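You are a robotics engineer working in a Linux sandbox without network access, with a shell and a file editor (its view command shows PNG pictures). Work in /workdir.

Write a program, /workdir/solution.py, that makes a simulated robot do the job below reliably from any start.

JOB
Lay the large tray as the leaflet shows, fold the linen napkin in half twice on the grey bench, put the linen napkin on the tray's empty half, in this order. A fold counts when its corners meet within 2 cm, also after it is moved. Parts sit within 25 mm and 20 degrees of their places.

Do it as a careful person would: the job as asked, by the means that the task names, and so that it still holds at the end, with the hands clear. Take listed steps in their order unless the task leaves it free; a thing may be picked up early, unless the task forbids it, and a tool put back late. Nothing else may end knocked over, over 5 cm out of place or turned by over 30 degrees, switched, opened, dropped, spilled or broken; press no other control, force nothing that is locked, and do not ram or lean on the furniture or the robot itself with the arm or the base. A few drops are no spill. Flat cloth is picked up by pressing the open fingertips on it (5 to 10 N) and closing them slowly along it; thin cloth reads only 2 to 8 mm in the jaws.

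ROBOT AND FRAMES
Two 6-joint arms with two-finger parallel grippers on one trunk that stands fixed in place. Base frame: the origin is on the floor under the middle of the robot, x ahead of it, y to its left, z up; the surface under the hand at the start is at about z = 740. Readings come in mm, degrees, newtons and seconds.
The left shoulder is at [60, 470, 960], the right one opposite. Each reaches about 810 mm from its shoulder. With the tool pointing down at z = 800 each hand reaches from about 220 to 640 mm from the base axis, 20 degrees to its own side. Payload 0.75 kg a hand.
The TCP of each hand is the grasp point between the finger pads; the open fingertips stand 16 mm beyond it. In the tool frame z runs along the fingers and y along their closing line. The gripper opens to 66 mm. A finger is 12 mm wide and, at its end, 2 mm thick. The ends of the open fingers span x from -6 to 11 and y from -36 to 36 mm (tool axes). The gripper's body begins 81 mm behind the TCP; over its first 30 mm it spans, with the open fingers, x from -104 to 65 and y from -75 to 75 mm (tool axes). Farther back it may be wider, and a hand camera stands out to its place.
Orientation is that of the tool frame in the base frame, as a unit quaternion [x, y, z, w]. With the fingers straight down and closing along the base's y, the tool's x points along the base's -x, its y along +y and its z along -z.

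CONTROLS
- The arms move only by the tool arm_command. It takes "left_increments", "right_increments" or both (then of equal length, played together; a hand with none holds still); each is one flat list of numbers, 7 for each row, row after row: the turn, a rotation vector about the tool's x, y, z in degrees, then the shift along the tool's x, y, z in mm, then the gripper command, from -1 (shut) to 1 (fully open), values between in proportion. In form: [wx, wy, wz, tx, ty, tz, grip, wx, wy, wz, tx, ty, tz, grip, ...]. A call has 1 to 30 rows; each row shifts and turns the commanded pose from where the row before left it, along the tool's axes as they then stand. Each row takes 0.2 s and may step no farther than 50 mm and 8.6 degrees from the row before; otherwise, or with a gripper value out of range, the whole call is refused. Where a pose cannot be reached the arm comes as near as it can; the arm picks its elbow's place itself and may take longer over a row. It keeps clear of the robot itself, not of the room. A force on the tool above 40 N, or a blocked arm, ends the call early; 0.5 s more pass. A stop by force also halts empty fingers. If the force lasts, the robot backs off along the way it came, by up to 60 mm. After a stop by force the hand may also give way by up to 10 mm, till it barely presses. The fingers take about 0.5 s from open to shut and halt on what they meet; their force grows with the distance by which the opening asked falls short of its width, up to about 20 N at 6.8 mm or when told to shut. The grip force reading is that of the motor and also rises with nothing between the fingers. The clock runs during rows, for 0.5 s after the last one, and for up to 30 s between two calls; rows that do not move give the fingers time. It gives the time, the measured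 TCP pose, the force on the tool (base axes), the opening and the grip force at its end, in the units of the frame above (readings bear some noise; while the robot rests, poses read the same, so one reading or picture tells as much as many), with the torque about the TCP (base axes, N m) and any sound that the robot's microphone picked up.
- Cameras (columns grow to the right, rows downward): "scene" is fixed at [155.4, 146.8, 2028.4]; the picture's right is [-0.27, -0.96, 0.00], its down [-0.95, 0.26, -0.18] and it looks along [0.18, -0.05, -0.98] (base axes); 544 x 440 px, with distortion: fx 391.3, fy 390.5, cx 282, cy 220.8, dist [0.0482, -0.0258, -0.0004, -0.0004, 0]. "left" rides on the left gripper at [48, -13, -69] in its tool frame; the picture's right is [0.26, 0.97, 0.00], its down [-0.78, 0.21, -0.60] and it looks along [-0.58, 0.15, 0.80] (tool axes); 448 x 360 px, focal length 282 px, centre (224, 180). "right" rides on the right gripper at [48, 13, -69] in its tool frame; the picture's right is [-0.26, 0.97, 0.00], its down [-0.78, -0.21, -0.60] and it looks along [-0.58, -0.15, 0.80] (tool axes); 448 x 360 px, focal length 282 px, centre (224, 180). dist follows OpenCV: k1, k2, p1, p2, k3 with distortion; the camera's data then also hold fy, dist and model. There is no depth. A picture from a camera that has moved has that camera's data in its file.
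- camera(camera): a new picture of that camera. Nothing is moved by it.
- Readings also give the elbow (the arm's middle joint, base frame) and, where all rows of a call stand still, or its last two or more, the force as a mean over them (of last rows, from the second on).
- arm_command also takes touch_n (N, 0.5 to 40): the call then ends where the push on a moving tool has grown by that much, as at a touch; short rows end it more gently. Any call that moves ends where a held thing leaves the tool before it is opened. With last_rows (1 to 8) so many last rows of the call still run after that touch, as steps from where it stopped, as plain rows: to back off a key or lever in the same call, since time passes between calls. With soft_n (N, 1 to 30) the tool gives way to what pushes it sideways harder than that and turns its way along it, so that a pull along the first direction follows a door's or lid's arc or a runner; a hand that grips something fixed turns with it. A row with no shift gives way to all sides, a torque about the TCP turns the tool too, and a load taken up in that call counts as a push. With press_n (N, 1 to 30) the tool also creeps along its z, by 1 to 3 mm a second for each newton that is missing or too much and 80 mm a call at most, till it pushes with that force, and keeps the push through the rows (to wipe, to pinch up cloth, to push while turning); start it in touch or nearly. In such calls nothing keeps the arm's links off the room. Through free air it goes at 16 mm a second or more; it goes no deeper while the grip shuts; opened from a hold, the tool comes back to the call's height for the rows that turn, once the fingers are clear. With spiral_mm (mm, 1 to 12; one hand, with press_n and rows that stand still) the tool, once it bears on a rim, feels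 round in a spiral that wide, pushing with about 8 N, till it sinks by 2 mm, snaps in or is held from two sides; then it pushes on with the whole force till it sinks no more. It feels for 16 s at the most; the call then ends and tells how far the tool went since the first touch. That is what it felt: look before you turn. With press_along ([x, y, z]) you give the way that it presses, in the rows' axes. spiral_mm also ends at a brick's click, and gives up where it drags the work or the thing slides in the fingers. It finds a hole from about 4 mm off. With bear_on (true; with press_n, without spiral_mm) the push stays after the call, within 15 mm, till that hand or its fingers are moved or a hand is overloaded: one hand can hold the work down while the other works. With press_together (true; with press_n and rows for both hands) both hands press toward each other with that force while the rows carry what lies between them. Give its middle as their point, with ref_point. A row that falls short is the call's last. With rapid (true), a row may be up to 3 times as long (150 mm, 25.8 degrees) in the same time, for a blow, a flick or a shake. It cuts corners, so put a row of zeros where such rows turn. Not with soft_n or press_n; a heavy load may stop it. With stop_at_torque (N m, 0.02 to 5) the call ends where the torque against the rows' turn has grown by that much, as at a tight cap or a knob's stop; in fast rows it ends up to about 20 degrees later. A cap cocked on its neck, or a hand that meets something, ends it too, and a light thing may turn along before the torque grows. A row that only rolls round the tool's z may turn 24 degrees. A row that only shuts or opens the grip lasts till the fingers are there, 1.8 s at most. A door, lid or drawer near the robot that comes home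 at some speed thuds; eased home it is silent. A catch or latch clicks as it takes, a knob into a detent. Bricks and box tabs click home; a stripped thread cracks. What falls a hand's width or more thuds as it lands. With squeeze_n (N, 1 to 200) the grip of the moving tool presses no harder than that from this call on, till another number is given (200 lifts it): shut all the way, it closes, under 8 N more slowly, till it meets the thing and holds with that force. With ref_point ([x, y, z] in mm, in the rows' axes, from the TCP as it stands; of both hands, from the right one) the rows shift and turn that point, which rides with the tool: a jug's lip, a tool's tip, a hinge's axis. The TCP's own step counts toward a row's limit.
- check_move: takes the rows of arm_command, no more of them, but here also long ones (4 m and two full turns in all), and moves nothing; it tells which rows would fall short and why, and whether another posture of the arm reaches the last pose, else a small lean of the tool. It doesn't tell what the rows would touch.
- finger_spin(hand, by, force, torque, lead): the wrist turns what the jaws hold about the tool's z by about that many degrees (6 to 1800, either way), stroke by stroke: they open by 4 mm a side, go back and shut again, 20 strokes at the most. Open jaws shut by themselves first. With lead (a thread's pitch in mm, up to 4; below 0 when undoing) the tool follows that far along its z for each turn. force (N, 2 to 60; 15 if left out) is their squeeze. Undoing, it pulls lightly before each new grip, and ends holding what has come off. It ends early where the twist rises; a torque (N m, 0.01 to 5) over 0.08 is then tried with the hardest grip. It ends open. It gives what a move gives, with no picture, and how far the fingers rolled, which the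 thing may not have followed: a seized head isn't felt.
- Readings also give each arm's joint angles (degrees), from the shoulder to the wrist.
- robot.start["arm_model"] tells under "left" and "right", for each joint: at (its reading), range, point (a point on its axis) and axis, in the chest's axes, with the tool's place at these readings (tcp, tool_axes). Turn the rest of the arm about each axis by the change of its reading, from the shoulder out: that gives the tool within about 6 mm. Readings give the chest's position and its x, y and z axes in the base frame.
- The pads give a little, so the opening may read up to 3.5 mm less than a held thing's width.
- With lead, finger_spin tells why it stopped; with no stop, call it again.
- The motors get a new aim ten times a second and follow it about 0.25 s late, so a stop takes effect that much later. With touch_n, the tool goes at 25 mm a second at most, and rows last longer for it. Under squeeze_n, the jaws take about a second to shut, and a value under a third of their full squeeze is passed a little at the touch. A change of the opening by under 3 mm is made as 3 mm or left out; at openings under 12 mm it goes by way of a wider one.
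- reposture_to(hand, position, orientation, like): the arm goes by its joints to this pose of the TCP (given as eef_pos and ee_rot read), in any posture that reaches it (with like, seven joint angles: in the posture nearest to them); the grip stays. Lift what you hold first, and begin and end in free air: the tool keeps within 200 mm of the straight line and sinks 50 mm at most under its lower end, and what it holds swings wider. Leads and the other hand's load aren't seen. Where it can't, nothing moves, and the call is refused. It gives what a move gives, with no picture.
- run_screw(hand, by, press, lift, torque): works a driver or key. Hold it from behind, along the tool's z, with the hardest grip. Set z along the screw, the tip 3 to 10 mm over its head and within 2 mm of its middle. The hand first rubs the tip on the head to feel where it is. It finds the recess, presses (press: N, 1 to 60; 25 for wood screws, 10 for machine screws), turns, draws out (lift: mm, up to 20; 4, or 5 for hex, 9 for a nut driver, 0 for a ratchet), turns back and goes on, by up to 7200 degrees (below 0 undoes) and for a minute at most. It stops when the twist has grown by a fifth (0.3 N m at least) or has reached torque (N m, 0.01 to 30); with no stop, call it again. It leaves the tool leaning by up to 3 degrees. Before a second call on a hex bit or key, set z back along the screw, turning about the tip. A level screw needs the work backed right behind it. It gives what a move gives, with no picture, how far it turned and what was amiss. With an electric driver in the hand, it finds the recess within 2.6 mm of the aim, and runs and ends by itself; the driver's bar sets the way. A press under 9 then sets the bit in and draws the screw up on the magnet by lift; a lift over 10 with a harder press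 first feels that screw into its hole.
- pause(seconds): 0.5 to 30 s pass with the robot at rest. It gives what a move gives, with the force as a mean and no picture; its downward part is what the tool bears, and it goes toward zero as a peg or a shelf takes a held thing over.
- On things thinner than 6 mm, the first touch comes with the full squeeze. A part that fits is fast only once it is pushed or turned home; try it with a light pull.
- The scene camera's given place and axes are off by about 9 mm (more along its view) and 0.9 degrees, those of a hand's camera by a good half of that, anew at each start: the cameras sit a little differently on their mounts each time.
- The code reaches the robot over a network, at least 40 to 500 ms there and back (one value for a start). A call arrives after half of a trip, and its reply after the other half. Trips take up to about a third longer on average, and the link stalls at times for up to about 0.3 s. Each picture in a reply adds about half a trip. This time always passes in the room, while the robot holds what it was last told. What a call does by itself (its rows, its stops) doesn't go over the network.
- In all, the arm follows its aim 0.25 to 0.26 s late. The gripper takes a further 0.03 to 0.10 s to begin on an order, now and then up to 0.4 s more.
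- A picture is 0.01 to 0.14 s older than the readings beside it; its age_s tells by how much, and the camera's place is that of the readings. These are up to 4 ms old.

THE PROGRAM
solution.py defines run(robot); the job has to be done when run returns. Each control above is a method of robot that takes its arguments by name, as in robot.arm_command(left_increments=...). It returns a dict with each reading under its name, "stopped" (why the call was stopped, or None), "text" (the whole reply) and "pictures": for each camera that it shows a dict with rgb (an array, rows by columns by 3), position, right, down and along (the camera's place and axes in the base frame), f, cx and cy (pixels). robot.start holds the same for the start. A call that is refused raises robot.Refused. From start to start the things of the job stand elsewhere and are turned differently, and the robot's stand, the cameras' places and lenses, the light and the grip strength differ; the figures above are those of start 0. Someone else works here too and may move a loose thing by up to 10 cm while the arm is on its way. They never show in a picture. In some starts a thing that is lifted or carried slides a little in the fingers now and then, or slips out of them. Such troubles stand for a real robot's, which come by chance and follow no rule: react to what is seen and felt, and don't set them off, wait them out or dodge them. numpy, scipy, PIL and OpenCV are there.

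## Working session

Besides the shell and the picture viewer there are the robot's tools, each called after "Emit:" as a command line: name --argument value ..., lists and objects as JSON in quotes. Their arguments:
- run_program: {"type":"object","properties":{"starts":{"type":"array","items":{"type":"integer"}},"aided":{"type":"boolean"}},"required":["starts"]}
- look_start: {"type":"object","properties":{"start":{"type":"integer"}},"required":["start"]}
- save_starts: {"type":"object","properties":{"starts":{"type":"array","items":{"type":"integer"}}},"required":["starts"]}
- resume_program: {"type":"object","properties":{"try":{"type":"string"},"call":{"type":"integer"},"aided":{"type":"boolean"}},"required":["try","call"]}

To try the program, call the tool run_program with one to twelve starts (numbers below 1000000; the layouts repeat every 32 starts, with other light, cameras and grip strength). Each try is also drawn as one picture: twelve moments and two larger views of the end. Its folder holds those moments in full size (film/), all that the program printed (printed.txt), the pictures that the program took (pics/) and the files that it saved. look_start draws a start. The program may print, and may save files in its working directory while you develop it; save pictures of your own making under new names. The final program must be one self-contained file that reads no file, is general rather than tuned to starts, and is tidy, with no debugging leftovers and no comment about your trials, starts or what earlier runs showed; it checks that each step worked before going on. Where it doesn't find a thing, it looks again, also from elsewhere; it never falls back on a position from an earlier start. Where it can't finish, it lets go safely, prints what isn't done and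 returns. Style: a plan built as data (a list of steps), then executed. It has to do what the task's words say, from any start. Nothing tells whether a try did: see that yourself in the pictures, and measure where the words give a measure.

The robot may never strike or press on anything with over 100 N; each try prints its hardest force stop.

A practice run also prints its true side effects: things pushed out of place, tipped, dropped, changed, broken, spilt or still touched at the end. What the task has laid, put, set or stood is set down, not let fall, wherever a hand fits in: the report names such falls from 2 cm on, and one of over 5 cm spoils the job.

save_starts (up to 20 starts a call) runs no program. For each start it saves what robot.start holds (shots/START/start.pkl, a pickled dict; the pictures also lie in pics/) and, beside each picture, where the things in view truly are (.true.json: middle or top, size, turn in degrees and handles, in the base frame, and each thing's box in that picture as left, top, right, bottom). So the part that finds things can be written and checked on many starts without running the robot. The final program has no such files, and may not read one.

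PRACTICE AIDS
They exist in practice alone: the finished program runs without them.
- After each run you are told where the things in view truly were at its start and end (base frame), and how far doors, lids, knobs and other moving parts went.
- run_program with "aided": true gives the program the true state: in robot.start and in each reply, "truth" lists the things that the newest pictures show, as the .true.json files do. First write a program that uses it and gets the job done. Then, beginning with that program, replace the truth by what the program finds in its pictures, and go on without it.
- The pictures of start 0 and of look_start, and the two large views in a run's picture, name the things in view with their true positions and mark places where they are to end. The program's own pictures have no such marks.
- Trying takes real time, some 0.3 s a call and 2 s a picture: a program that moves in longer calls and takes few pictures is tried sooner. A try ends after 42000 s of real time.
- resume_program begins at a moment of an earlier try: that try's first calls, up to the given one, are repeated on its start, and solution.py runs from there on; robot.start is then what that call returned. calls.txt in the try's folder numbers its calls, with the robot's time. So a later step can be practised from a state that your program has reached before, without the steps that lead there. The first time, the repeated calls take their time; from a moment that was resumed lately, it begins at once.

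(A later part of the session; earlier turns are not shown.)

```bash
cd /workdir && cat src/d_table.py src/e_dishes.py
```

```text
def park_pose(arm):
    return vec(200, arm.shoulder[1], 1060), tool(0)


def viewpoint(arm, target, blocks, distance, swing, pitch):
    """A pose from which the hand's camera has the target in the open part of its picture."""
    toward = heading(target - arm.shoulder)
    turned, lean, farther = combos((0, -20, 20, -40, 40), range(-25, 60, 5), (0, 50, 100))
    axes = spin(np.cross(Z, polar(toward)), -lean) @ tool(toward + swing + turned, pitch)
    position = target - axes @ unit(arm.mount[1] @ vec(0, -0.15, 1)) * (distance + farther[:, None]) - axes @ arm.mount[0]
    room = np.minimum(position[:, 2] - BENCH_Z - 60, gap(position, arm.shoulder) - 130)
    eases = np.minimum(ease(arm, position, axes, blocks) - 3, room / 4)
    best = np.argmax(np.minimum(eases, ENOUGH) - np.abs(turned) / 20 - np.abs(lean) / 10 - farther / 25)
    return position[best], axes[best]


class Table:
    """What is known about the bench and the things on it, and the ways of looking at them."""

    MIDDLE, REACH = vec(540, -80, BENCH_Z), (310, 660)

    def __init__(self, rig):
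        self.rig = rig
        self.tray, self.leaflet, self.saucer, self.cup, self.holder, self.napkin = Tray(), Leaflet(), Saucer(), Cup(), Holder(), Napkin()
        self.sachet = Sachet(self.holder)
        self.solids = self.leaflet, self.tray, self.saucer, self.cup, self.sachet, self.holder
        self.front = None

    def blocks(self, but=None):
        return [block for thing in self.solids if thing is not but and thing.centre is not None for block in thing.blocks()]

    def level(self, thing, point):
        """The height of what the thing would stand on at this point."""
        tray, saucer = self.tray, self.saucer
        on_tray = thing is not tray and tray.centre is not None and tray.blocks()[0].beside(point) < 0
        on_saucer = thing is self.cup and saucer.centre is not None and gap(point, saucer.centre) < 45
        return BENCH_Z + tray.floor * on_tray + saucer.well * on_saucer

    def free_spots(self, thing):
        """Spots between the arms that have room for the thing, the handiest first."""
        spots = grid((430, 0), (140, 240), 20.0, BENCH_Z)
        radius = thing.size[0] / 2 + 25 * (thing is self.cup)
        room = np.min([spots[:, 0] - self.front, *[block.beside(spots) for block in self.blocks(thing)]], axis=0) - radius
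        reach = np.max([gap(spots, arm.shoulder) for arm in self.rig.arms], axis=0)
        off_cloth = np.minimum(self.napkin.blocks()[0].beside(spots), radius)
        chosen = [spot for spot in [self.tray.spot(-85, 0)] if gap(spot, self.rig.left.shoulder) < 700]
        for index in np.argsort(np.abs(reach - 600) / 3 - np.minimum(room, 60) - np.maximum(off_cloth, 0) / 2):
            if room[index] > 8 and all(gap(spots[index], spot) > 70 for spot in chosen):
                chosen.append(spots[index])
        return chosen[:8]

    def park(self, *arms):
        away = {arm: park_pose(arm) for arm in arms if np.linalg.norm(arm.pose[0] - park_pose(arm)[0]) > 30}
        if away:
            self.rig.travel(away, self.blocks(), rest=2)

    def send(self, arm, pose, opening=66):
        """Takes one hand to a pose in free air, with the other one out of its way."""
        self.park(self.rig.other(arm))
        arm.grip = opening / 33 - 1
        for _ in range(2):
            stopped = self.rig.travel({arm: pose}, self.blocks(), rest=3)
            if not stopped or "out of reach" in stopped:
                return
            self.rig.move(arm, arm.pose[0] + Z * 40)
        raise Trouble(f"the {arm.name} hand met something on its way")

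    def look_at(self, point, distance, swing, pitch):
        """A view of the point from the hand that is to work there."""
        arm = self.rig.right if gap(point, self.rig.right.shoulder) < 700 or point[1] < 0 else self.rig.left
        self.send(arm, viewpoint(arm, point, self.blocks(), distance, swing, pitch))
        return self.rig.look(arm)

    def overview(self):
        self.park(*self.rig.arms)
        return self.rig.look()

    def see(self, thing, view, around, reach):
        return thing.see(view, around, reach, lambda point: self.level(thing, point))

    def spots(self, thing, view, around, reach):
        """Whether the view shows where the thing is, if not yet all about it."""
        before = thing.centre
        self.see(thing, view, around, reach)
        return thing.centre is not before

    def search(self, thing, overview):
        """Looks for a thing all over the bench: in the overview, then from the hands."""
        if self.spots(thing, overview, self.MIDDLE, self.REACH):
            return
        for x, y in ((640, -330), (420, -330), (640, 0), (420, 0), (640, 330), (420, 330)):
            point = vec(x, y, BENCH_Z)
            if self.spots(thing, self.look_at(point, 480, 0, thing.pitches[0]), point, 280):
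                return
        raise Trouble(f"the {thing.name} is nowhere to be seen")

    def locate(self, thing):
        """Takes a close look at a thing, from other sides too, and searches for it if it has gone; returns the view."""
        TAG[0] = "locate " + thing.name  # dev
        for again in (False, True):
            if again:
                self.search(thing, self.overview())
            for swing, pitch in zip((0, 35, -35), thing.pitches):
                view = self.look_at(thing.centre + Z * thing.height / 2, thing.distance, swing, pitch)
                if self.see(thing, view, thing.centre, 130):
                    report(self, thing)  # dev
                    return view
        raise Trouble(f"the {thing.name} cannot be made out")


class Sighting:
    """The napkin's edges in an uncalibrated picture, with the joint angles at which a hand took it."""

    def __init__(self, rig, arm, napkin):
        self.arm, self.angles = arm, arm and arm.angles
        self.view = rig.picture(arm.name if arm else "scene")
        score, centre, yaw = fit(self.view, napkin.edges(), grid(napkin.centre, 130, 20, BENCH_Z), np.arange(0, 90.0, 6), 24, 24)
        self.clear = score > 0.35
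        if self.clear:
            points, outs = sides(napkin.outline(centre, napkin.yaw + wrap(yaw - napkin.yaw, 90)), 30)
            self.trace = register(self.view, napkin.brightness(self.view), points, np.cross(Z, outs), 32)[1]
            self.clear = np.sort(self.trace.good.reshape(4, -1).sum(1))[1] > 5 and self.trace.good.sum() > 45
        note("sighting", score, centre, yaw, self.clear)  # dev

    def calibrated(self, errors):
        return self.arm.calibrated(self.view, self.angles, errors) if self.arm else self.view.shifted(errors)


def fingertips(arm):
    """Points in the tool frame on the outline that the open fingertips show the hand's camera, and the way along it."""
    far = vec((-5.9, 33, -2), (-2.0, 33, 16.2), (8.1, 33, 16.2), (13.9, 33, -2))
    near = vec((15.0, -33, -2), (8.1, -33, 16.4), (-2.3, -33, 16.5), (-4.2, -33, -2))
    starts, ends = (np.r_[far[part], near[part]] * vec(1, arm.side, 1) for part in (slice(0, 3), slice(1, 4)))
    t = np.linspace(0.2, 0.8, 6)[:, None, None]
    return (starts + (ends - starts) * t).reshape(-1, 3), np.tile(unit(ends - starts) * arm.side, (6, 1))


def fit_calibration(rig, napkin, sightings):
    """Joint offsets, camera mounts, the scene camera's place and the napkin's; and each sighting's misfit in pixels."""
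    spread = np.r_[np.tile([0.7, 0.3, 0.3, 2.5, 1.5, 3, 5, 5, 5, 0.4, 0.4, 0.4], 2), 6, 6, 10, 0.6, 0.6, 0.6]
    own = {rig.left: slice(0, 12), rig.right: slice(12, 24), None: slice(24, 30)}
    views = {arm: [s.view for s in sightings if s.arm is arm] for arm in rig.arms}
    fingers = {}

    def misfits(x):
        points = sides(napkin.outline(napkin.centre + vec(*x[30:32], 0), napkin.yaw + x[32]), 30)[0]
        return ([s.trace.misfit(s.calibrated(x[own[s.arm]]), points) for s in sightings]
                + [trace.misfit(arm.mounted(views[arm][0], x[own[arm]]), fingertips(arm)[0]) for arm, trace in fingers.items()])

    def solve(x):
        return least_squares(lambda x: np.concatenate([*misfits(x), x[:30] / spread]), x, loss="soft_l1").x

    x = solve(np.zeros(33))
    note("napkin only", x, [round(np.sqrt(np.mean(m ** 2)), 2) for m in misfits(x)])  # dev
    for arm in rig.arms:
        brightest = np.max([cv2.GaussianBlur(view.rgb.mean(2), (0, 0), 0.7) for view in views[arm]], axis=0)
        trace = register(arm.mounted(views[arm][0], x[own[arm]]), brightest, *fingertips(arm), 6)[1]
        if trace.good.sum() > 27:
            fingers[arm] = trace
    x = solve(x)
    note("with fingers", x, [round(np.sqrt(np.mean(m ** 2)), 2) for m in misfits(x)], [int(t.good.sum()) for t in fingers.values()])  # dev
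    return x, vec(*[np.sqrt(np.mean(m ** 2)) for m in misfits(x)[:len(sightings)]])


def calibrate(table):
    """Finds the errors of both arms and of all cameras from pictures of the napkin lying still."""
    rig, napkin = table.rig, table.napkin
    for _ in range(3):
        overview = table.overview()
        table.search(napkin, overview)
        table.spots(table.leaflet, overview, table.MIDDLE, table.REACH)
        table.park(*rig.arms)
        TAG[0] = "calibrate"  # dev
        sightings = [Sighting(rig, None, napkin)]
        for arm in rig.arms:
            for swing, pitch in ((0, 28), (60, 0), (0, 0), (-60, 0), (20, -18)):
                table.send(arm, viewpoint(arm, napkin.centre, table.blocks(), 400, swing * arm.side, pitch))
                sightings.append(Sighting(rig, arm, napkin))
        table.park(*rig.arms)
        first, last = sightings[0], Sighting(rig, None, napkin)
        if first.clear and last.clear and np.median(np.linalg.norm(first.trace.pixels - last.trace.pixels, axis=1)) > 1.5:
            continue
        sightings = [s for s in sightings if s.clear]
        while all(sum(s.arm is arm for s in sightings) > 2 for arm in rig.arms):
            x, misfits = fit_calibration(rig, napkin, sightings)
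            if misfits.max() < 0.7:
                rig.left.errors, rig.right.errors, rig.scene_error = x[:12], x[12:24], x[24:30]
                napkin.centre, napkin.yaw = napkin.centre + vec(*x[30:32], 0), napkin.yaw + x[32]
                return
            del sightings[misfits.argmax()]
    raise Trouble("the pictures of the napkin do not agree")


def front_edge(table):
    """The x of the bench's front edge: the last long step in brightness between the robot and the tray."""
    tray = table.tray
    nearest = tray.centre[0] - tray.size[0] / 2
    TAG[0] = "front"  # dev
    for aside, pitch in ((60, -25), (-40, -15), (140, -35)):
        view = table.look_at(vec(nearest - 30, tray.centre[1] + aside, BENCH_Z), 330, 0, pitch)
        strip = grid((nearest - 68, tray.centre[1] + aside), (55, 150), 2.5, BENCH_Z).reshape(45, -1, 3)
        light = np.log(sample(view.rgb.mean(2), view.project(strip)) + 4)
        steps = np.abs(np.nan_to_num(np.clip(light[3:] - light[:-3], -0.3, 0.3)).mean(1))
        note("front", strip[np.flatnonzero(steps >= 0.7 * steps.max())[-1], 0, 0], steps.max(), (steps * 100).astype(int))  # dev
        if steps.max() > 0.07:
            return strip[np.flatnonzero(steps > 0.7 * steps.max())[-1], 0, 0] - 3
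    return nearest - 30


def survey(table):
    """Finds every thing, and the front edge of the bench."""
    TAG[0] = "survey"  # dev
    overview = table.overview()
    for thing in table.solids[:-1]:
        table.search(thing, overview)
    table.locate(table.leaflet)
    table.locate(table.tray)
    table.front = front_edge(table)


def lower(rig, arm, pose, touch):
    """Takes a held thing down to the pose, or as far as it goes; a single stop may be just the joints' friction."""
    stalls = 0
    while stalls < 2:
        before = arm.pose[0]
        if not rig.follow({arm: [pose]}, step=6, swing=2.5, rest=2, touch_n=touch):
            break
        stalls = stalls + 1 if np.linalg.norm(arm.pose[0] - pose[0]) > np.linalg.norm(before - pose[0]) - 3 else 0
        note("touch", arm.pose[0] - pose[0], arm.force, stalls, rig.reply["stopped"])  # dev


def hold_eases(arm, thing, holds, centre, yaws, blocks):
    """The ease of each hold (second axis) on a thing at this centre with each heading (first axis)."""
    return ease(arm, *in_frame(holds, centre, yaws[:, None, None]), blocks, thing.parting).min(-1)


class Transfer:
    """One hand's way of taking a thing to a place."""

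    def __init__(self, arm, thing, goal, yaws, blocks):
        self.arm, self.thing, self.goal, self.start = arm, thing, goal, (thing.centre, thing.yaw)
        (taken, liking), (laid, _) = thing.holds(), thing.holds(laid=True)
        taking, putting = hold_eases(arm, thing, taken, thing.centre, vec(thing.yaw), blocks), hold_eases(arm, thing, laid, goal, yaws, blocks)
        ends, turns = np.minimum(taking, putting), wrap(yaws - thing.yaw)
        merit = (np.minimum(taking, ENOUGH) + np.minimum(putting, ENOUGH)) / 2 + liking - np.abs(turns)[:, None] / 120
        pick, detour, bulge = combos(np.argsort(-merit - np.minimum(ends, 5), axis=None)[:24], (0, 1), range(-150, 151, 50))
        yaw, hold = np.unravel_index(pick.astype(int), merit.shape)
        turns = turns[yaw] - 360 * detour * np.sign(turns[yaw])
        t = np.linspace(0, 1, 13)[:, None, None]
        across = np.cross(Z, polar(heading(goal - thing.centre)))
        centres = thing.centre + (goal - X * thing.dock - thing.centre) * t + across * bulge[:, None] * 4 * t * (1 - t)
        lifted, lowered = [[part[hold, 3] for part in poses] for poses in (taken, laid)]
        swing = turn_of(np.swapaxes(lifted[1], 1, 2) @ lowered[1])
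        way = in_frame((lifted[0] + (lowered[0] - lifted[0]) * t, lifted[1] @ np.array([turn(swing * share) for share in t])),
                       centres, thing.yaw + turns * t[..., 0])
        passed = [block for block in blocks if block.top > BENCH_Z + 20 and block.beside(np.array([thing.centre, goal])).min() > 0]
        room = [(block.beside(centres[1:-1]).min(0) - thing.girth + 4) / 2 for block in passed]
        passing = np.min([ease(arm, *way, blocks, thing.parting).min(0), *room], axis=0)
        smooth = np.abs(np.diff(arm.joints(*way), axis=0)).max((0, 2)) < 45
        eases = np.where(smooth, np.minimum(ends[yaw, hold], passing), -99)
        best = np.argmax(np.minimum(eases, 6) + np.minimum(passing, 12) / 2 + merit[yaw, hold] - detour - np.abs(bulge) / 100)
        note("passing", passing[best], ends[yaw, hold][best], bulge[best], detour[best])  # dev
        self.ease, self.yaw = eases[best], yaws[yaw[best]]
        self.taking = list(zip(*in_frame([part[hold[best]] for part in taken], *self.start)))
        self.way = list(zip(*[part[:, best] for part in way]))
        self.putting = list(zip(*in_frame([part[hold[best]] for part in laid], goal, self.yaw)))

    def approach(self, table, sure):
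        """Brings the hand up to the thing for a last look, and draws back unless that still stands where it was seen."""
        rig, arm, thing = table.rig, self.arm, self.thing
        table.send(arm, self.taking[0], thing.opening)
        rig.follow({arm: self.taking[:thing.last_look + 1]}, step=20, rest=2)
        TAG[0] = "hover " + thing.name  # dev
        there = thing.still_there(rig.look(arm)) or sure
        if not there:
            rig.follow({arm: self.taking[:1]}, step=20)
        return there

    def run(self, rig):
        """Goes on from the approach; whatever happens, it ends with an empty hand above the bench."""
        arm, thing = self.arm, self.thing
        (hover, near, hold, lifted), (clear, away, laid, _) = self.taking, self.putting
        stopped = rig.follow({arm: [near]}, step=20) or rig.follow({arm: [hold]}, step=7) or np.linalg.norm(arm.pose[0] - hold[0]) > 11
        note("arrived", thing.name, arm.pose[0] - hold[0])  # dev
        if not stopped:
            rig.jaws([arm], 0, rest=4, squeeze_n=thing.squeeze)
        snap(rig, "shut", arm.name); show(rig, "shut", arm)  # dev
        if stopped or not thing.widths[0] < arm.width < thing.widths[1]:
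            return self.let_go(rig, near, hover)
        thing.standing = False
        stopped = rig.follow({arm: [lifted]}, step=9, swing=3, rest=0) or rig.follow({arm: self.way[1:]}, step=22, swing=5)
        snap(rig, "over", arm.name); show(rig, "over", arm)  # dev
        if stopped:
            position, axes = arm.pose
            thing.centre = at_height(position, BENCH_Z)
            if arm.width > thing.widths[0] and arm.grip_force > 2:
                lower(rig, arm, (at_height(position, hold[0][2]), axes), thing.touch)
            return self.let_go(rig, (arm.pose[0] - axes[:, 2] * 25, axes), (position - axes[:, 2] * 50 + Z * 30, axes))
        lower(rig, arm, laid, thing.touch)
        snap(rig, "down", arm.name); show(rig, "down", arm)  # dev
        thing.centre, thing.yaw = self.goal, self.yaw
        return self.let_go(rig, away, clear)

    def let_go(self, rig, *poses):
        rig.jaws([self.arm], self.thing.parting, squeeze_n=200)
        rig.follow({self.arm: poses[:1]}, step=8, rest=0)
        rig.follow({self.arm: poses[1:]}, step=20, rest=0)


def plan_transfer(table, thing, goal, yaw, direct):
    """The transfer that takes a thing to its goal or, where no hand reaches both, to a spot where the other takes over."""
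    rig, blocks = table.rig, table.blocks(thing)
    yaws = yaw + np.arange(0, 360, thing.symmetry)
    giver, taker = (min(rig.arms, key=lambda arm: gap(arm.shoulder, point)) for point in (thing.centre, goal))
    best = Transfer(taker, thing, goal, yaws, blocks)
    rating = best.ease + 4.5 * (direct or giver is taker)
    holds, turns = thing.holds(laid=True)[0], thing.yaw + np.arange(0, 360, 30)
    at_goal = hold_eases(taker, thing, holds, goal, yaws, blocks).max(0)
    for spot in table.free_spots(thing):
        if rating > 5:
            break
        onward = np.minimum(hold_eases(taker, thing, holds, spot, turns, blocks), np.minimum(at_goal + 3, ENOUGH)).max(1)
        if onward.max() > rating:
            first = Transfer(giver, thing, spot, turns[onward > onward.max() - 1], blocks)
            if min(first.ease, onward.max()) > rating:
                best, rating = first, min(first.ease, onward.max())
    if best.ease < 0:
        raise Trouble(f"no hand can take the {thing.name} from where it is")
    return best


def first_amiss(table, parts, leeway):
    """The first of the parts, given as (thing, its place), that is not seen to sit at its place, and that place."""
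    *earlier, (latest, _) = parts
    table.locate(latest)
    view = table.locate(table.tray) if table.level(latest, latest.centre) > BENCH_Z else None
    for thing, place in earlier:
        if view and not thing.still_there(view):
            table.locate(thing)
    for thing, place in parts:
        if not thing.sits(*place(table), leeway if thing is latest else 6):
            return thing, *place(table)
    return None


def lay(table, *parts):
    """Sets the last of the parts at its place, and corrects it and the earlier ones till all are seen to sit right."""
    rig, cup, doubted, relayed = table.rig, table.cup, None, {table.sachet}
    for attempt in range(12):
        amiss = first_amiss(table, parts, np.clip(attempt - 3, 0, 6))
        if not amiss:
            return
        thing, goal, yaw = amiss
        if thing is table.saucer and gap(cup.centre, thing.centre) < 110:
            spots = [spot for spot in (table.tray.spot(-85, 0), *table.free_spots(cup)) if gap(spot, thing.centre) > 145]
            thing, goal, yaw = cup, spots[0], cup.yaw
        transfer = plan_transfer(table, thing, goal, yaw, thing in relayed)
        note("plan", thing.name, transfer.arm.name, transfer.goal, transfer.yaw, "ease", transfer.ease, "tool", transfer.taking[2][1][:, 2].round(2).tolist(), transfer.putting[2][1][:, 2].round(2).tolist())  # dev
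        if transfer.approach(table, doubted is not None and gap(doubted, thing.centre) < 4):
            transfer.run(rig)
            doubted = None
            relayed |= set() if transfer.goal is goal else {thing}
        else:
            doubted = thing.centre
        if thing is not parts[-1][0]:
            table.locate(thing)
    raise Trouble(f"the {thing.name} does not sit at its place")
```

```bash
cd /workdir && cat src/f_cloth.py
```

```text
def tip_pose(point, axes):
    """The tool pose that puts the fingertips' lowest corners on cloth lying at the point."""
    corner = np.clip(axes[..., 2, :1] * -60, -6, 6)
    return point - axes[..., 0] * corner - axes[..., 2] * (TIP + 1.5), axes


def tip_of(pose):
    return pose[0] - tip_pose(np.zeros(3), pose[1])[0]


def leaning(direction, degrees):
    """The turn that moves a hand's body toward the direction."""
    return spin(np.cross(Z, direction), degrees)


def press(rig, poses, force):
    """Presses the fingertips on at the poses, tilted just as these say."""
    for push in (1.0, force):
        for arm in poses:
            arm.push = push
        rig.follow({arm: [pose] for arm, pose in poses.items()}, step=3, touching=True)
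    for _ in range(3):
        tilts = {arm: np.degrees(axes[2, 1] - arm.pose[1][2, 1]) for arm, (_, axes) in poses.items()}
        note("tilts", np.array(list(tilts.values())).round(2).tolist())  # dev
        if max(map(abs, tilts.values())) < 0.25:
            break
        rows = {}
        for arm, tilt in tilts.items():
            position, axes = arm.aim
            turned = leaning(unit(at_height(axes[:, 1], 0)), -tilt - 0.1 * np.sign(tilt) if abs(tilt) > 0.15 else 0) @ axes
            rows[arm] = [(position + (axes - turned)[:, 2] * TIP, turned, arm.grip)] * 2
        rig.send(rows)


def close_slowly(rig, poses, opening, drift):
    """Shuts the pressed fingers; the hands drift by this vector for each millimetre that they close."""
    widths, rows = (opening, *np.arange(opening - 4, 12, -4), 0, 0, 0), {}
    for arm, (position, axes) in poses.items():
        pressed, first, *aims = arm.aims_along([(position + drift * (opening - width), axes) for width in widths])
        rows[arm] = [(pressed[0] + aim[0] - first[0], pressed[1] @ first[1].T @ aim[1], width / 33 - 1) for aim, width in zip(aims, widths[1:])]
    return rig.send(rows)


def hold_above(rig, poses, height, step):
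    for arm in poses:
        arm.push = 0.0
    return rig.follow({arm: [(p + Z * height, axes)] for arm, (p, axes) in poses.items()}, step=step)


def descend(rig, poses, opening):
    for arm in poses:
        arm.grip = opening / 33 - 1
    for height, step in ((30, 20), (12, 8), (5, 5)):
        hold_above(rig, poses, height, step)
    note("above", *[(tip_of(arm.pose) - tip_of(pose)) for arm, pose in poses.items()])  # dev


def holds_cloth(arm):
    return 0.7 < arm.width < 10


def pinch(rig, poses, opening, force, drift=np.zeros(3)):
    """Presses the open fingertips on the cloth and closes them slowly along it; tells whether all hands hold it."""
    descend(rig, poses, opening)
    for _ in range(3):
        press(rig, poses, force)
        before = {arm: arm.pose for arm in poses}  # dev
        if not close_slowly(rig, poses, opening, drift):
            break
        closed = opening - min(arm.width for arm in poses)
        poses, opening = {arm: (p + drift * closed, axes) for arm, (p, axes) in poses.items()}, opening - closed
        for arm in poses:
            arm.grip = opening / 33 - 1
    note_pinch(rig, poses, before); snap(rig, "pinch", *[arm.name for arm in poses]); cloth(rig, "pinch")  # dev
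    for arm in poses:
        arm.push = 0.0
    return all(map(holds_cloth, poses))


def release(rig, poses):
    """Puts pinched cloth back where it was taken up, and lets go of it."""
    if any(arm.grip < -0.9 for arm in poses):
        hold_above(rig, poses, 5, 12)
        rig.jaws(poses, 16)
        hold_above(rig, poses, 50, 10)


def hover(table, poses):
    """Takes the hands to where their cameras look down on their poses on the napkin."""
    rig, napkin = table.rig, table.napkin
    table.park(*[arm for arm in rig.arms if arm not in poses])
    for arm in sorted(poses, key=lambda arm: gap(arm.pose[0], napkin.centre)):
        position, axes = poses[arm]
        backward = unit(at_height(axes[:, 0], 0))
        shifts = np.linspace(1, 0, 8)[:, None] * np.clip(100 - (position - napkin.centre) @ backward, 0, 70)
        spots, arm.grip = position + Z * 130 + backward * shifts, 1.0
        rig.travel({arm: (spots[np.minimum(arm.slack(spots, axes), 2).argmax()], axes)}, table.blocks(), rest=3)


def take_aim(table, poses, sure):
    """The poses on the napkin, corrected by what each hand sees from above them; None if the napkin has moved."""
    hover(table, poses)
    corrected = {}
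    for arm, (position, axes) in poses.items():
        TAG[0] = "hover napkin"  # dev
        tip = tip_of((position, axes))
        seen = table.napkin.as_seen(table.rig.look(arm), tip)
        if seen is None and not sure:
            return None
        corrected[arm] = position if seen is None else position + seen - tip, axes
    return corrected


class Fold:
    """A fold that both hands make: they pinch up its line near both ends, let the halves hang and lay them down."""

    def __init__(self, half, inset, opening, biases, low, taut, lays):
        """The lays are the ranges of x, y and heading at which the line may end, and of how far it trails till there."""
        self.half = self.widest = half
        self.inset, self.opening, self.biases, self.low, self.taut = inset, opening, biases, low, taut
        self.lays = np.transpose(combos(*lays))
        self.ridge = opening / 2
        self.drop = NAPKIN_SIDE / 2 - self.ridge - 5

    @property
    def pitches(self):
        """The pitches toward each other at which the hands do not meet."""
        pitches = np.arange(-8.0, 49, 4)
        return pitches[hull(*tip_pose(np.zeros(3), tool(0, pitches)))[..., 0].max(-1) < self.half - 6]

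    def pose(self, arm, middle, angle, pitch, lean=0.0, half=None):
        """A hand's pose at its end of the line, which runs from the right hand toward angle."""
        axes = spin(polar(angle), lean) @ tool(angle + 90 + 90 * arm.side, pitch)
        return tip_pose(middle + polar(angle) * (half or self.half) * arm.side, axes)

    def eases(self, arm, middles, angles, leans, blocks):
        """The ease of each line (first axis) with each pitch (second) and lean (third)."""
        pose = self.pose(arm, middles[:, None, None], angles[:, None, None], self.pitches[:, None], leans)
        return ease(arm, *pose, blocks, self.opening / 2)

    def prospect(self, table, middles, creases):
        """How easily both hands would pinch napkins with these middles whose creases lie toward these headings."""
        return np.min([self.eases(arm, middles, creases + 180, vec(0), table.blocks()).max((1, 2)) for arm in table.rig.arms], axis=0)

    def plan(self, table, following):
        """Sets the line, chooses where to lay the fold down with an eye on the following step, and each hand's tilts."""
        rig, corners, blocks = table.rig, table.napkin.corners, table.blocks()
        self.angle = heading(corners[0] - corners[1] + corners[3] - corners[2]) + 90
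        left, right = (table.napkin.waist - corners[:2].mean(0)) @ polar(self.angle)
        self.half = np.clip((left - right) / 2 - self.inset, 28, self.widest)
        self.middle = at_height(corners[:2].mean(0), BENCH_Z) + polar(self.angle) * (left - self.inset - self.half)
        ends, aheads, runs = at_height(self.lays[:, :3], BENCH_Z), polar(self.lays[:, 2]), self.lays[:, 3:]
        area = np.stack([ends + aheads * forward + np.cross(Z, aheads) * side * (self.half + 16)
                         for forward in np.linspace(15 - runs, self.ridge + 10, 5) for side in np.linspace(-1, 1, 7)], 1)
        inside = np.minimum(area[..., 0] - table.front, PLATFORM.beside(area) - 50)
        free = np.min([inside, *[block.beside(area) for block in blocks]], axis=(0, 2)) > 8
        if not free.any():
            raise Trouble("there is no room to lay the napkin down")
        ends, aheads, runs = ends[free], aheads[free], runs[free]
        angles, tops = wrap(heading(aheads), 180) + 90, ends - aheads * runs + Z * (self.drop + 14)
        leans = np.arange(-30.0, 31, 10)
        signed = leans * np.sign(aheads[:, :1])
        worst = np.minimum(following.prospect(table, ends - aheads * (NAPKIN_SIDE / 4 - self.ridge), heading(aheads)), ENOUGH)
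        score, choices, index = runs[:, 0] / 12, {}, np.arange(len(ends))
        for arm in rig.arms:
            high, *lows = (self.eases(arm, middles, angles, signed[:, None], blocks) * 1.8
                           for middles in (tops, ends + Z * 5, ends + aheads * (self.ridge + 10) + Z * 5))
            first = self.eases(arm, self.middle[None], vec(self.angle), vec(0), blocks)
            each = np.minimum(np.minimum(first, high.max(-1, keepdims=True)), np.minimum(np.minimum(*lows), ENOUGH))
            liking = np.minimum(leans, 21) / 10 - np.abs(self.pitches[:, None] - 14) / 30
            pitch, lean = np.unravel_index((each + liking).reshape(len(ends), -1).argmax(1), liking.shape)
            start = (np.minimum(high[index, pitch], ENOUGH) + leans / 10).argmax(1)
            choices[arm] = np.c_[self.pitches[pitch], signed[index, start], signed[index, lean]]
            worst, score = np.minimum(worst, each[index, pitch, lean]), score + liking[pitch, lean] + leans[start] / 15
        best = np.argmax(worst + 3 * np.minimum(worst, 4) + score)
        note("plan fold", self.middle, self.angle, "to", ends[best], angles[best], *[choices[arm][best] for arm in rig.arms], "ease", worst[best], "run", runs[best, 0], "half", self.half)  # dev
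        if worst[best] < 0:
            raise Trouble("the hands cannot fold the napkin from where it lies")
        self.top, self.end, self.end_angle, self.ahead = tops[best], ends[best], angles[best], aheads[best]
        self.hands = {arm: choices[arm][best] for arm in rig.arms}
        upper_half = spin(Z, self.angle - self.end_angle) @ -self.ahead
        return {arm: self.pose(arm, self.middle + upper_half * bias, self.angle, self.hands[arm][0]) for arm, bias in zip(rig.arms, self.biases)}

    def take(self, rig, poses):
        """Pinches the line and lifts it a little; a hand that comes up empty pinches again, with a smaller opening."""
        empty = poses
        for share in (1, 0.65, 0.8):
            if pinch(rig, empty, self.opening * share, 11):
                hold_above(rig, poses, 25, 10)
            empty = {arm: pose for arm, pose in poses.items() if not holds_cloth(arm)}
            empty = FAKE(self, poses, empty)  # dev
            if not empty:
                return True
            rig.follow({arm: [(p + Z * (30 if arm in empty else 3), axes)] for arm, (p, axes) in poses.items()}, step=10)
        return False

    def within_reach(self, arm, middle, angle, stage, half):
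        """A hand's pose at a stage from 0 (pinch) over 1 (top) to 2 (end), leaning as planned or as its joints allow."""
        (pitch, high, low), changes = self.hands[arm], np.arange(-20.0, 21, 4)
        positions, axes = self.pose(arm, middle, angle, pitch, np.interp(stage, (0, 1, 2), (0, high, low)) + changes, half)
        best = np.argmax(np.minimum(arm.slack(positions, axes), 3) - np.abs(changes) / 10)
        if changes[best]: note("lean changed", arm.name, stage, changes[best], arm.slack(positions, axes)[[5, best]])  # dev
        return positions[best], axes[best]

    def run_through(self, rig, napkin):
        """With the line pinched, lifts it till the halves hang, trails them down on the bench and lets go."""
        tips = [tip_of(arm.pose) for arm in rig.arms]
        middle, half = at_height(np.mean(tips, axis=0), BENCH_Z), gap(*tips) / 2 + self.taut
        angle, up = self.angle + wrap(heading(tips[0] - tips[1]) - self.angle), at_height(middle, self.top[2])
        top, end, ahead, last = self.top, self.end, self.ahead, self.end_angle

        def go(keys, half=half, **options):
            return rig.follow({arm: [self.within_reach(arm, *key, half) for key in keys] for arm in rig.arms}, **options)
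        lift = [(up + (top - up) * t, angle + (last - angle) * t, t) for t in np.linspace(0, 1, 7)]
        if go(lift, step=18, swing=5, rest=2) and all(map(holds_cloth, rig.arms)):
            go(lift[-1:], step=18, swing=5, rest=2)
        note("REL up", *[a.width for a in rig.arms], rig.reply["stopped"])  # dev
        if not all(map(holds_cloth, rig.arms)):
            return False
        snap(rig, "hang", "right")  # dev
        glide = gap(top, end) - self.drop + 30
        down = [(top + ahead * min(glide - 5, 90) - Z * 32, last, 1.2), (top + ahead * glide - Z * 35, last, 1.3),
                (top + ahead * (glide + 37) - Z * 66, last, 1.6), (end - ahead * 8 + Z * (self.low + 5), last, 2),
                (end + Z * self.low, last, 2)]
        if go(down, step=14):
            go(down[-2:], step=14)
        note("REL laid", *[a.width for a in rig.arms], rig.reply["stopped"]); snap(rig, "laid", "right"); cloth(rig, "laid")  # dev
        rig.jaws(rig.arms, 14)
        go([(end + ahead * (self.ridge + 10) + Z * z, last, 2) for z in (self.low, 40)], step=10, rest=0)
        go([(end + ahead * (self.ridge + 10) + Z * 100, last, 2)], max(half, 100), step=20, rest=0)
        napkin.folds += 1
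        napkin.centre, napkin.yaw = end - ahead * (NAPKIN_SIDE / 4 - self.ridge), heading(ahead) + 90 * (2 - napkin.folds)
        return True


class Drag:
    """One hand draws the folded napkin along by its closed corner, so that the layers stay together.

    One fingertip pins all layers down while the other one ploughs the crease up against it."""

    opening, depth, aside = 44, 34, 22

    @staticmethod
    def poses(points, yaws, sides, pitches, leans):
        return tip_pose(points, leaning(polar(yaws), leans) @ tool(yaws + sides, pitches))

    @staticmethod
    def hand(table):
        return min(table.rig.arms, key=lambda arm: gap(arm.shoulder, table.tray.centre))

    def prospect(self, table, middles, creases):
        """How easily napkins with these middles and headings would be taken, even if letting go turns them a little."""
        grips, yaws = middles + spin(Z, creases) @ vec(62, self.aside - 54, 0), creases + 10
        sides, pitches = combos((-90, 90), range(-8, 41, 8))
        return ease(self.hand(table), *self.poses(grips[:, None], yaws[:, None], sides, pitches, 3), table.blocks(), 30).max(1) + 4

    @staticmethod
    def track(napkin, grip, goal, arrival):
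        """Points for the fingertips that leave the napkin's middle at the goal, and how far it has turned at each of them."""
        lead, first = gap(grip, napkin.centre), heading(grip - napkin.centre)
        t = np.linspace(0, 1, 49)[:, None]
        goal = goal + polar(arrival + 95) * 7
        end, span = goal + polar(arrival) * lead, gap(goal, napkin.centre)
        for _ in range(3):
            marks = grip, grip + polar(first) * span * 0.15, end - polar(arrival) * span * 0.6, end
            points = sum(mark * share for mark, share in zip(marks, ((1 - t) ** 3, 3 * t * (1 - t) ** 2, 3 * t * t * (1 - t), t ** 3)))
            middles = [napkin.centre]
            for point in points[1:]:
                middles.append(point + polar(heading(middles[-1] - point)) * lead)
            end = end + at_height(goal - middles[-1], 0)
        turns = np.unwrap(heading(points - middles), period=360) - first
        left = np.cumsum(gap(points[1:], points[:-1])[::-1])[::-1]
        points[:, 2] = np.minimum(grip[2] + (left[0] - np.r_[left, 0]) * 0.8, goal[2] + np.minimum(6 + np.r_[left, 0] * 0.6, 32))
        return points[::4], turns[::4]

    def plan(self, table, goal):
        """Chooses the track and the hand's tilts along it; to reach far, the hand twists against the crease."""
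        arm, napkin, corners, blocks = self.hand(table), table.napkin, table.napkin.corners, table.blocks()
        crease = unit(corners[0] - corners[3])
        grip = corners[3] + crease * self.aside + np.cross(Z, crease) * self.depth
        grip[2] = table.level(napkin, napkin.centre) + 2
        sides, first, last, lean, twist = combos((-90, 90), range(-32, 41, 8), range(-32, 41, 8), (10, 20, 30), (0, -14, -28))
        outward, options = polar(heading(crease) - 90 + twist), []
        for askew in (0, -20, 20):
            points, turns = self.track(napkin, grip, goal, table.tray.yaw - 50 + askew)
            t = np.linspace(0, 1, len(points))[:, None]
            pitches, leans = first + (last - first) * t, 2.5 + (7.5 + twist) * np.minimum(5 * t, 1) + (lean - 10 - twist) * t
            yaws = heading(outward) + turns[:, None] - twist * t
            poses = self.poses(points[:, None] - crease * twist[:, None] / 3, yaws, sides, pitches, leans)
            start = poses[0][0] + outward * self.opening / 2, poses[1][0]
            smooth = np.abs(np.diff(arm.joints(*poses), axis=0)).max((0, 2)) < 90
            eases = np.where(smooth, np.minimum(ease(arm, *poses, blocks, 30).min(0), ease(arm, *start, blocks)), -99)
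            liking = lean / 15 + twist / 7 - np.abs(pitches - 8).mean(0) / 30 - np.abs(last - first) / 25 - abs(askew) / 5
            merits = np.minimum(eases, 6) + 2 * np.minimum(eases, 2) + liking
            best = merits.argmax()
            options.append((merits[best], eases[best], outward[best], list(zip(poses[0][:, best], poses[1][:, best])), yaws[-1, best]))
            note("option", askew, eases[best], sides[best], first[best], last[best], lean[best], twist[best], yaws[-1, best])  # dev
        _, easiest, self.outward, self.path, self.yaw = max(options, key=lambda option: option[0])
        note("option taken", easiest, self.yaw, heading(self.outward) - heading(crease) + 90)  # dev
        if easiest < -1:
            raise Trouble("no hand can draw the napkin onto the tray")
        self.arm, self.goal = arm, goal
        return {arm: (self.path[0][0] + self.outward * self.opening / 2, self.path[0][1])}

    def take(self, rig, poses):
        return pinch(rig, poses, self.opening, 5, -self.outward * 0.55)

    def run_through(self, rig, napkin):
        arm, (position, axes) = self.arm, self.path[-1]
        stopped = rig.follow({arm: self.path[1:]}, step=16)
        note("REL drawn", arm.width, stopped); snap(rig, "drawn", arm.name); cloth(rig, "drawn")  # dev
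        held = holds_cloth(arm) and not stopped
        position, axes = (position, axes) if held else arm.pose
        rig.jaws([arm], 14)
        rig.follow({arm: [(position + polar(self.yaw) * 24 + Z * z, axes) for z in (2, 80)]}, step=10)
        napkin.centre, napkin.yaw = (self.goal, self.yaw) if held else (position - polar(napkin.yaw - 55) * 50, napkin.yaw)
        return held


def corner_hold(table, arms, point, across, pitch=16, offset=np.zeros(3)):
    """A hand and its pose with the fingertips on both sides of the point along the heading across, or that offset from it."""
    askew, sides, pitches = combos(range(-45, 46, 15), (-90, 90), range(-24, 41, 4))
    positions, axes = tip_pose(point, tool(across + askew + sides, pitches))
    positions = positions + axes @ offset
    eases = np.array([np.minimum(ease(arm, positions, axes, table.blocks(), 40), ENOUGH) for arm in arms])
    merits = eases + 3 * np.minimum(eases, 3) - np.abs(pitches - pitch) / 8 - np.abs(askew) / 4
    hand, best = np.unravel_index(merits.argmax(), merits.shape)
    note("plan corner", arms[hand].name, across, askew[best], sides[best], pitches[best], eases[hand, best])  # dev
    if eases[hand, best] < 0:
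        raise Trouble("no hand reaches the napkin's open corner")
    return arms[hand], (positions[best], axes[best])


def slide_together(table, arm, tips):
    """Presses one fingertip on each of two tips of cloth, a little way inward, and slides them toward each other."""
    rig, opening = table.rig, min(gap(*tips) + 8, 60)
    _, pose = corner_hold(table, [arm], tips.mean(0) + polar(table.napkin.yaw - 45) * 6.5, heading(tips[1] - tips[0]))
    table.send(arm, (pose[0] + Z * 60, pose[1]), opening)
    descend(rig, {arm: pose}, opening)
    press(rig, {arm: pose}, 7)
    snap(rig, "slide", arm.name); before = {arm: arm.pose}  # dev
    rig.jaws([arm], *np.linspace(opening, 13.5, int(opening / 4) - 2)[1:])
    note_pinch(rig, {arm: pose}, before); snap(rig, "slid", arm.name)  # dev
    hold_above(rig, {arm: pose}, 40, 8)
    table.napkin.slides += 1
```

```bash
cd /workdir && cat src/f_zdev.py src/g_plan.py; cat mk.sh
```

```text
import pickle, traceback
np.set_printoptions(precision=1, suppress=True, linewidth=220)
LOG = []; NOTES = []; TAG = ['']; VARIANT = {}; A = np.array
def note(*a):
    NOTES.append(' '.join(str(round(float(x), 2)) if isinstance(x, (float, np.floating)) else str(x).replace('np.float64', '') for x in a))
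def thing(truth, name):
    return next((t for t in truth or [] if t['name'] == name), None)
def _picture(self, name):
    r = self.robot.camera(camera=name); pic = r['pictures'][name]; self.truth = r.get('truth')
    LOG.append(dict(tag=TAG[0], cam=name, pic=pic, truth=self.truth, t=r.get('time_s'), scene_error=self.scene_error.copy(), arms={a.name: copy.deepcopy(a.__dict__) for a in self.arms}))
    note('pic', len(LOG) - 1, name, TAG[0], r.get('time_s'))
    return View(pic)
Rig.picture = _picture
def snap(rig, tag, *cams):
    TAG[0] = tag
    for c in cams: rig.picture(c)
    TAG[0] = ''
def show(rig, tag, *arms):
    for a in arms:
        note(f"{tag} {a.name[0]} t={rig.reply['time_s']} pos {a.pose[0]} lag {a.aim[0] - a.reading[0]} {turn_of(a.aim[1] @ a.reading[1].T)} F {a.force} w {a.width} g {rig.reply[a.name + '_finger_force']} stop {rig.reply['stopped']}")
def dev(main):
    def run(robot):
        try: main(robot)
        except Exception: NOTES.append(traceback.format_exc()); print('CRASH', traceback.format_exc()[-300:])
        pickle.dump(LOG, open('log.pkl', 'wb')); pickle.dump(CALLS, open('calls.pkl', 'wb')); open('notes.txt', 'w').write('\n'.join(NOTES) + '\n')
    return run
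def cloth(rig, tag=''):
    t = thing(rig.truth, 'linen napkin')
    if t:
        c = np.array(t['own_corners']); note('  napkin', tag, c.astype(int).tolist(), t['top_z'], t['lies_open'], np.array(t['corners'])[:, :2].astype(int).tolist()); return c
NAMES = {'tray': 'large wooden tray', 'saucer': 'green saucer', 'cup': 'green cup', 'napkin': 'linen napkin'}
def true_place(truth, name):
    t = thing(truth, NAMES.get(name, name))
    if not t: return None
    c, yaw = A(t['centre']), t.get('yaw', 0.); standing = name == 'sugar sachet' and 80 < t['tilt'] < 100
    if name == 'cup': c = c - polar(yaw) * 16.5
    elif name not in ('saucer', 'napkin'): yaw += 90
    return at_height(c, 740 if standing or name == 'napkin' else t['foot_top_z'][0]), yaw, standing
def report(table, th):
    p = true_place(table.rig.truth, th.name)
    if p: note('ERR', th.name, th.centre - p[0], round(wrap(th.yaw - p[1], th.symmetry)) if th.name not in ('saucer', 'napkin') else '')
    if th.name == 'napkin': cloth(table.rig, 'seen')
def note_pinch(rig, poses, before):
    for arm, pose in poses.items():
        across = pose[1][:, 1] * np.sign(pose[1][:, 1] @ (pose[0] - arm.shoulder))
        note("REL pinch", arm.name[0], "level", *[round(np.degrees(p[1][:, 1] @ across * p[1][2, 1]), 1) for p in (before[arm], arm.pose)], "shift", *[round((tip_of(p) - tip_of(pose)) @ across, 1) for p in (before[arm], arm.pose)], "z", round(tip_of(before[arm])[2] - 740, 1), "F", round(arm.force[2]), "w", arm.width, rig.reply["stopped"])
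def begin(table):
    k = int(abs(table.rig.robot.start['pictures']['scene']['position'][0] * 10)); vary(k); note('VARIANT', VARIANT)
def vary(k): pass
def FAKE(fold, poses, empty): return empty
def done(table, name):
    extra = ''
    if 'napkin' in name and 'calib' not in name:
        t = thing(table.rig.truth, 'linen napkin')
        if t:
            c = A(t['own_corners']); d = np.linalg.norm(c[:, None] - c, axis=2)
            extra = np.sort(d, 1)[:, 1].round().tolist() if table.napkin.folds == 1 else round(d.max())
    note('RESULT', name, table.rig.reply['time_s'], extra)
CALLS = []
_send = Rig.send
def _logged(self, rows, **options):
    before = {a.name: a.aim for a in self.arms}; out = _send(self, rows, **options)
    CALLS.append(dict(tag=TAG[0], options=options, reply={k: v for k, v in self.reply.items() if k not in ('pictures', 'text', 'truth')}, arms={a.name: copy.deepcopy(a.__dict__) for a in self.arms}, moved=[a.name for a in rows]))
    if out and 'touch_n' not in options: note('STOP', self.reply['time_s'], out, [(a.name, a.pose[0].round().tolist(), a.force.round().tolist()) for a in rows])
    return out
Rig.send = _logged
def true_spread(rig):
    t = thing(getattr(rig, 'truth', None), 'linen napkin')
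    return t and round(pdist(A(t['own_corners'])).max())


def take_napkin(table, action, aim):
    """Pinches the napkin where the action's plan says, looking again and trying again where that is needed."""
    rig, napkin, doubted = table.rig, table.napkin, None
    for _ in range(6):
        poses = take_aim(table, action.plan(table, aim), doubted is not None and gap(doubted, napkin.centre) < 12)
        doubted = None if poses else napkin.centre
        if poses:
            if action.take(rig, poses) and action.run_through(rig, napkin):
                return table.locate(napkin)
            release(rig, poses)
        table.locate(napkin)
    raise Trouble("the napkin cannot be picked up")


def fold(table, action, following):
    table.locate(table.napkin)
    take_napkin(table, action, following)


def even_out(table):
    """Looks closely whether the four corners meet, and slides them together for as long as they do not."""
    rig, napkin, spread = table.rig, table.napkin, np.inf
    for attempt, height in enumerate((130, 140, 150, 140)):
        corner, across = napkin.corners[1], napkin.yaw + 45
        arm = corner_hold(table, rig.arms, corner, across)[0]
        table.send(*corner_hold(table, [arm], corner, across, 0, vec(40, 0, -height)))
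        TAG[0] = "tips"  # dev
        tips = napkin.tips(rig.look(arm))
        note("RESULT tips", None if tips is None else gap(*tips), "true", true_spread(rig))  # dev
        if tips is None:
            table.locate(napkin)
            continue
        spread = gap(*tips)
        if attempt == 3 or spread < min(15 + 3 * napkin.slides, 20):
            break
        slide_together(table, arm, tips)
    if spread > 22:
        print("The napkin's corners are not seen to meet.")


def put_napkin(table, action, right, back):
    table.locate(table.tray)
    table.locate(table.napkin)
    goal = table.tray.spot(right, back)
    take_napkin(table, action, goal)
    note("RESULT carry", table.napkin.centre - goal, table.napkin.yaw)  # dev
    if gap(table.napkin.centre, goal) > 50:
        raise Trouble("the napkin lies off the middle of the tray's empty half")


def saucer_place(table):
    return table.tray.spot(88, 39), 0


def cup_place(table):
    """The cup stands in the saucer's well with its handle toward the robot."""
    return table.saucer.centre + Z * 4, table.tray.yaw + 180


def sachet_place(table):
    """The sachet goes a little farther forward where the saucer would leave no room for a finger."""
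    spot, backward = table.tray.spot(86, -79), polar(table.tray.yaw)
    return spot - backward * np.clip(117 - (table.saucer.centre - spot) @ backward, 0, 10), table.tray.yaw + 90


def make_plan(table):
    """The job as a list of steps: what each does in words, its function and what that is given."""
    saucer, cup, sachet = (table.saucer, saucer_place), (table.cup, cup_place), (table.sachet, sachet_place)
    first = Fold(half=124, inset=16, opening=48, biases=(0, 0), low=7, taut=1,
                 lays=(range(360, 461, 20), range(-120, 161, 20), range(-115, -64, 10), (145, 165, 185)))
    second = Fold(half=48, inset=14, opening=54, biases=(2.2, 1.3), low=13, taut=0,
                  lays=(range(380, 531, 15), range(-60, 161, 20), (-15, 0, 15), (178, 205, 230)))
    drag = Drag()
    return [
        ("calibrate the arms and the cameras", calibrate),
        ("find the things on the bench", survey),
        ("set the saucer on the tray", lay, saucer),
        ("set the cup on the saucer", lay, saucer, cup),
        ("lay the sugar sachet in front of the saucer", lay, saucer, cup, sachet),
        ("fold the napkin in half", fold, first, second),
        ("fold the napkin in half again", fold, second, drag),
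        ("make the napkin's corners meet", even_out),
        ("put the napkin on the tray's empty half", put_napkin, drag, -88, 2),
        ("make the napkin's corners meet on the tray", even_out),
    ]


def let_go_safely(table):
    """Sets down whatever a hand still holds and takes both hands clear."""
    rig = table.rig
    for arm in rig.arms:
        arm.push = 0.0
        position, axes = arm.pose
        if arm.grip < -0.9 and arm.width > 0.7:
            lower(rig, arm, (at_height(position, BENCH_Z + 25), axes), 8)
            rig.jaws([arm], arm.width + 12, squeeze_n=200)
        if position[2] < BENCH_Z + 120:
            rig.move(arm, at_height(arm.pose[0], BENCH_Z + 140), step=15)
    table.park(*rig.arms)


@dev  # dev
def run(robot):
    table = Table(Rig(robot))
    begin(table)  # dev
    plan = make_plan(table)
    for index, (name, step, *details) in enumerate(plan):
        try:
            step(table, *details)
            done(table, name)  # dev
        except (Trouble, robot.Refused) as reason:
            print(f"Could not {name}: {reason}.")
            print("Not done:", "; ".join(entry[0] for entry in plan[index:]) + ".")
            note("TROUBLE", name, reason)  # dev
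            break
    let_go_safely(table)
    snap(table.rig, "final", "scene")  # dev
#!/bin/bash
# mk.sh [exp.py]  -> solution.py with logging;  mk.sh final -> tidy file
cd /workdir
if [ "$1" = final ]; then cat $(ls src/*.py | grep -v zdev) | grep -v '# dev$' > solution.py
else cat src/*.py ${1:-/dev/null} > solution.py; fi
python3 -c "import ast;ast.parse(open('solution.py').read())"
```

```bash
cd /workdir && grep -v "^tilts\|^above" runs/038_start169/notes.txt | sed -n '1,400p' | grep -n "cup\|TROUBLE\|handle\|RESULT" | tail -50; cat vw.py
```

```text
32:RESULT calibrate the arms and the cameras 55.8 
37:see cup 0.57 [664.9 194.9 740. ] 0.0
38:handle 0.83 -72.0 True
50:RESULT find the things on the bench 89.5 
89:RESULT set the saucer on the tray 185.7 
90:pic 30 left locate cup None
91:see cup 0.84 [664.9 194.9 740. ] 0.0
92:handle 0.78 -72.0 True
93:ERR cup [ 4.4 -1.   0. ] 2
95:bring cup [664.9 194.9 740. ] -72.0 goal [ 484.5 -399.4  752. ] off 621.02 108.38
98:plan cup left [410.  20. 740.] -72.0 ease 11.83 tool [0.2, -0.1, -0.97] [0.2, -0.1, -0.97]
99:pic 31 left hover cup None
100:hover cup 0.22 [0.8 0.4 0. ]
101:arrived cup [ 1.3 -0.2  2.1]
108:pic 35 right locate cup None
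109:see cup 0.19 [381.9 -21.2 740. ] 0.0
110:pic 36 right locate cup None
111:see cup 0.23 [365.4 119.4 740. ] 0.0
112:pic 37 right locate cup None
113:see cup 0.2 [458.   -6.2 740. ] 0.0
114:pic 38 scene locate cup None
115:see cup 0.34 [418.9   9.2 740. ] 0.0
116:pic 39 right locate cup None
117:see cup 0.28 [ 475.  -388.9  740. ] 0.0
118:pic 40 right locate cup None
119:see cup 0.19 [ 574.9 -306.   748. ] 0.0
120:pic 41 left locate cup None
121:see cup 0.25 [ 757. -132.  740.] 0.0
122:pic 42 right locate cup None
123:see cup 0.16 [486.8 -23.2 740. ] 0.0
124:pic 43 left locate cup None
125:see cup 0.17 [496.8 138.8 740. ] 0.0
126:pic 44 left locate cup None
127:see cup 0.2 [468.  148.9 740. ] 0.0
128:TROUBLE set the cup on the saucer the cup is nowhere to be seen
# vw.py run|- starts|- cols scale sel...   sel: index, a:b, tag or tag/cam-letter
from dv import *
run,starts,cols,sc,*sel=sys.argv[1:]; ims=[]
for s,L in logs(None if run=='-' else run):
    if starts!='-' and s not in starts.split(','): continue
    idx=[]
    for q in sel or [':']:
        if ':' in q: a,b=q.split(':'); idx+=list(range(len(L)))[int(a) if a else None:int(b) if b else None]
        elif q.lstrip('-').isdigit(): idx.append(int(q)%len(L))
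        else:
            t,c=(q.split('/')+[''])[:2]; idx+=[i for i,l in enumerate(L) if l['tag'].startswith(t) and l['cam'].startswith(c)]
    ims+=[tile(L[i],float(sc),f'{s}:{i}') for i in sorted(set(idx))]
sheet(ims,int(cols),'tmp/a.png')
```

```bash
cd /workdir && python3 vw.py 038 169 4 1 31:39
```

```text
(no output)
```

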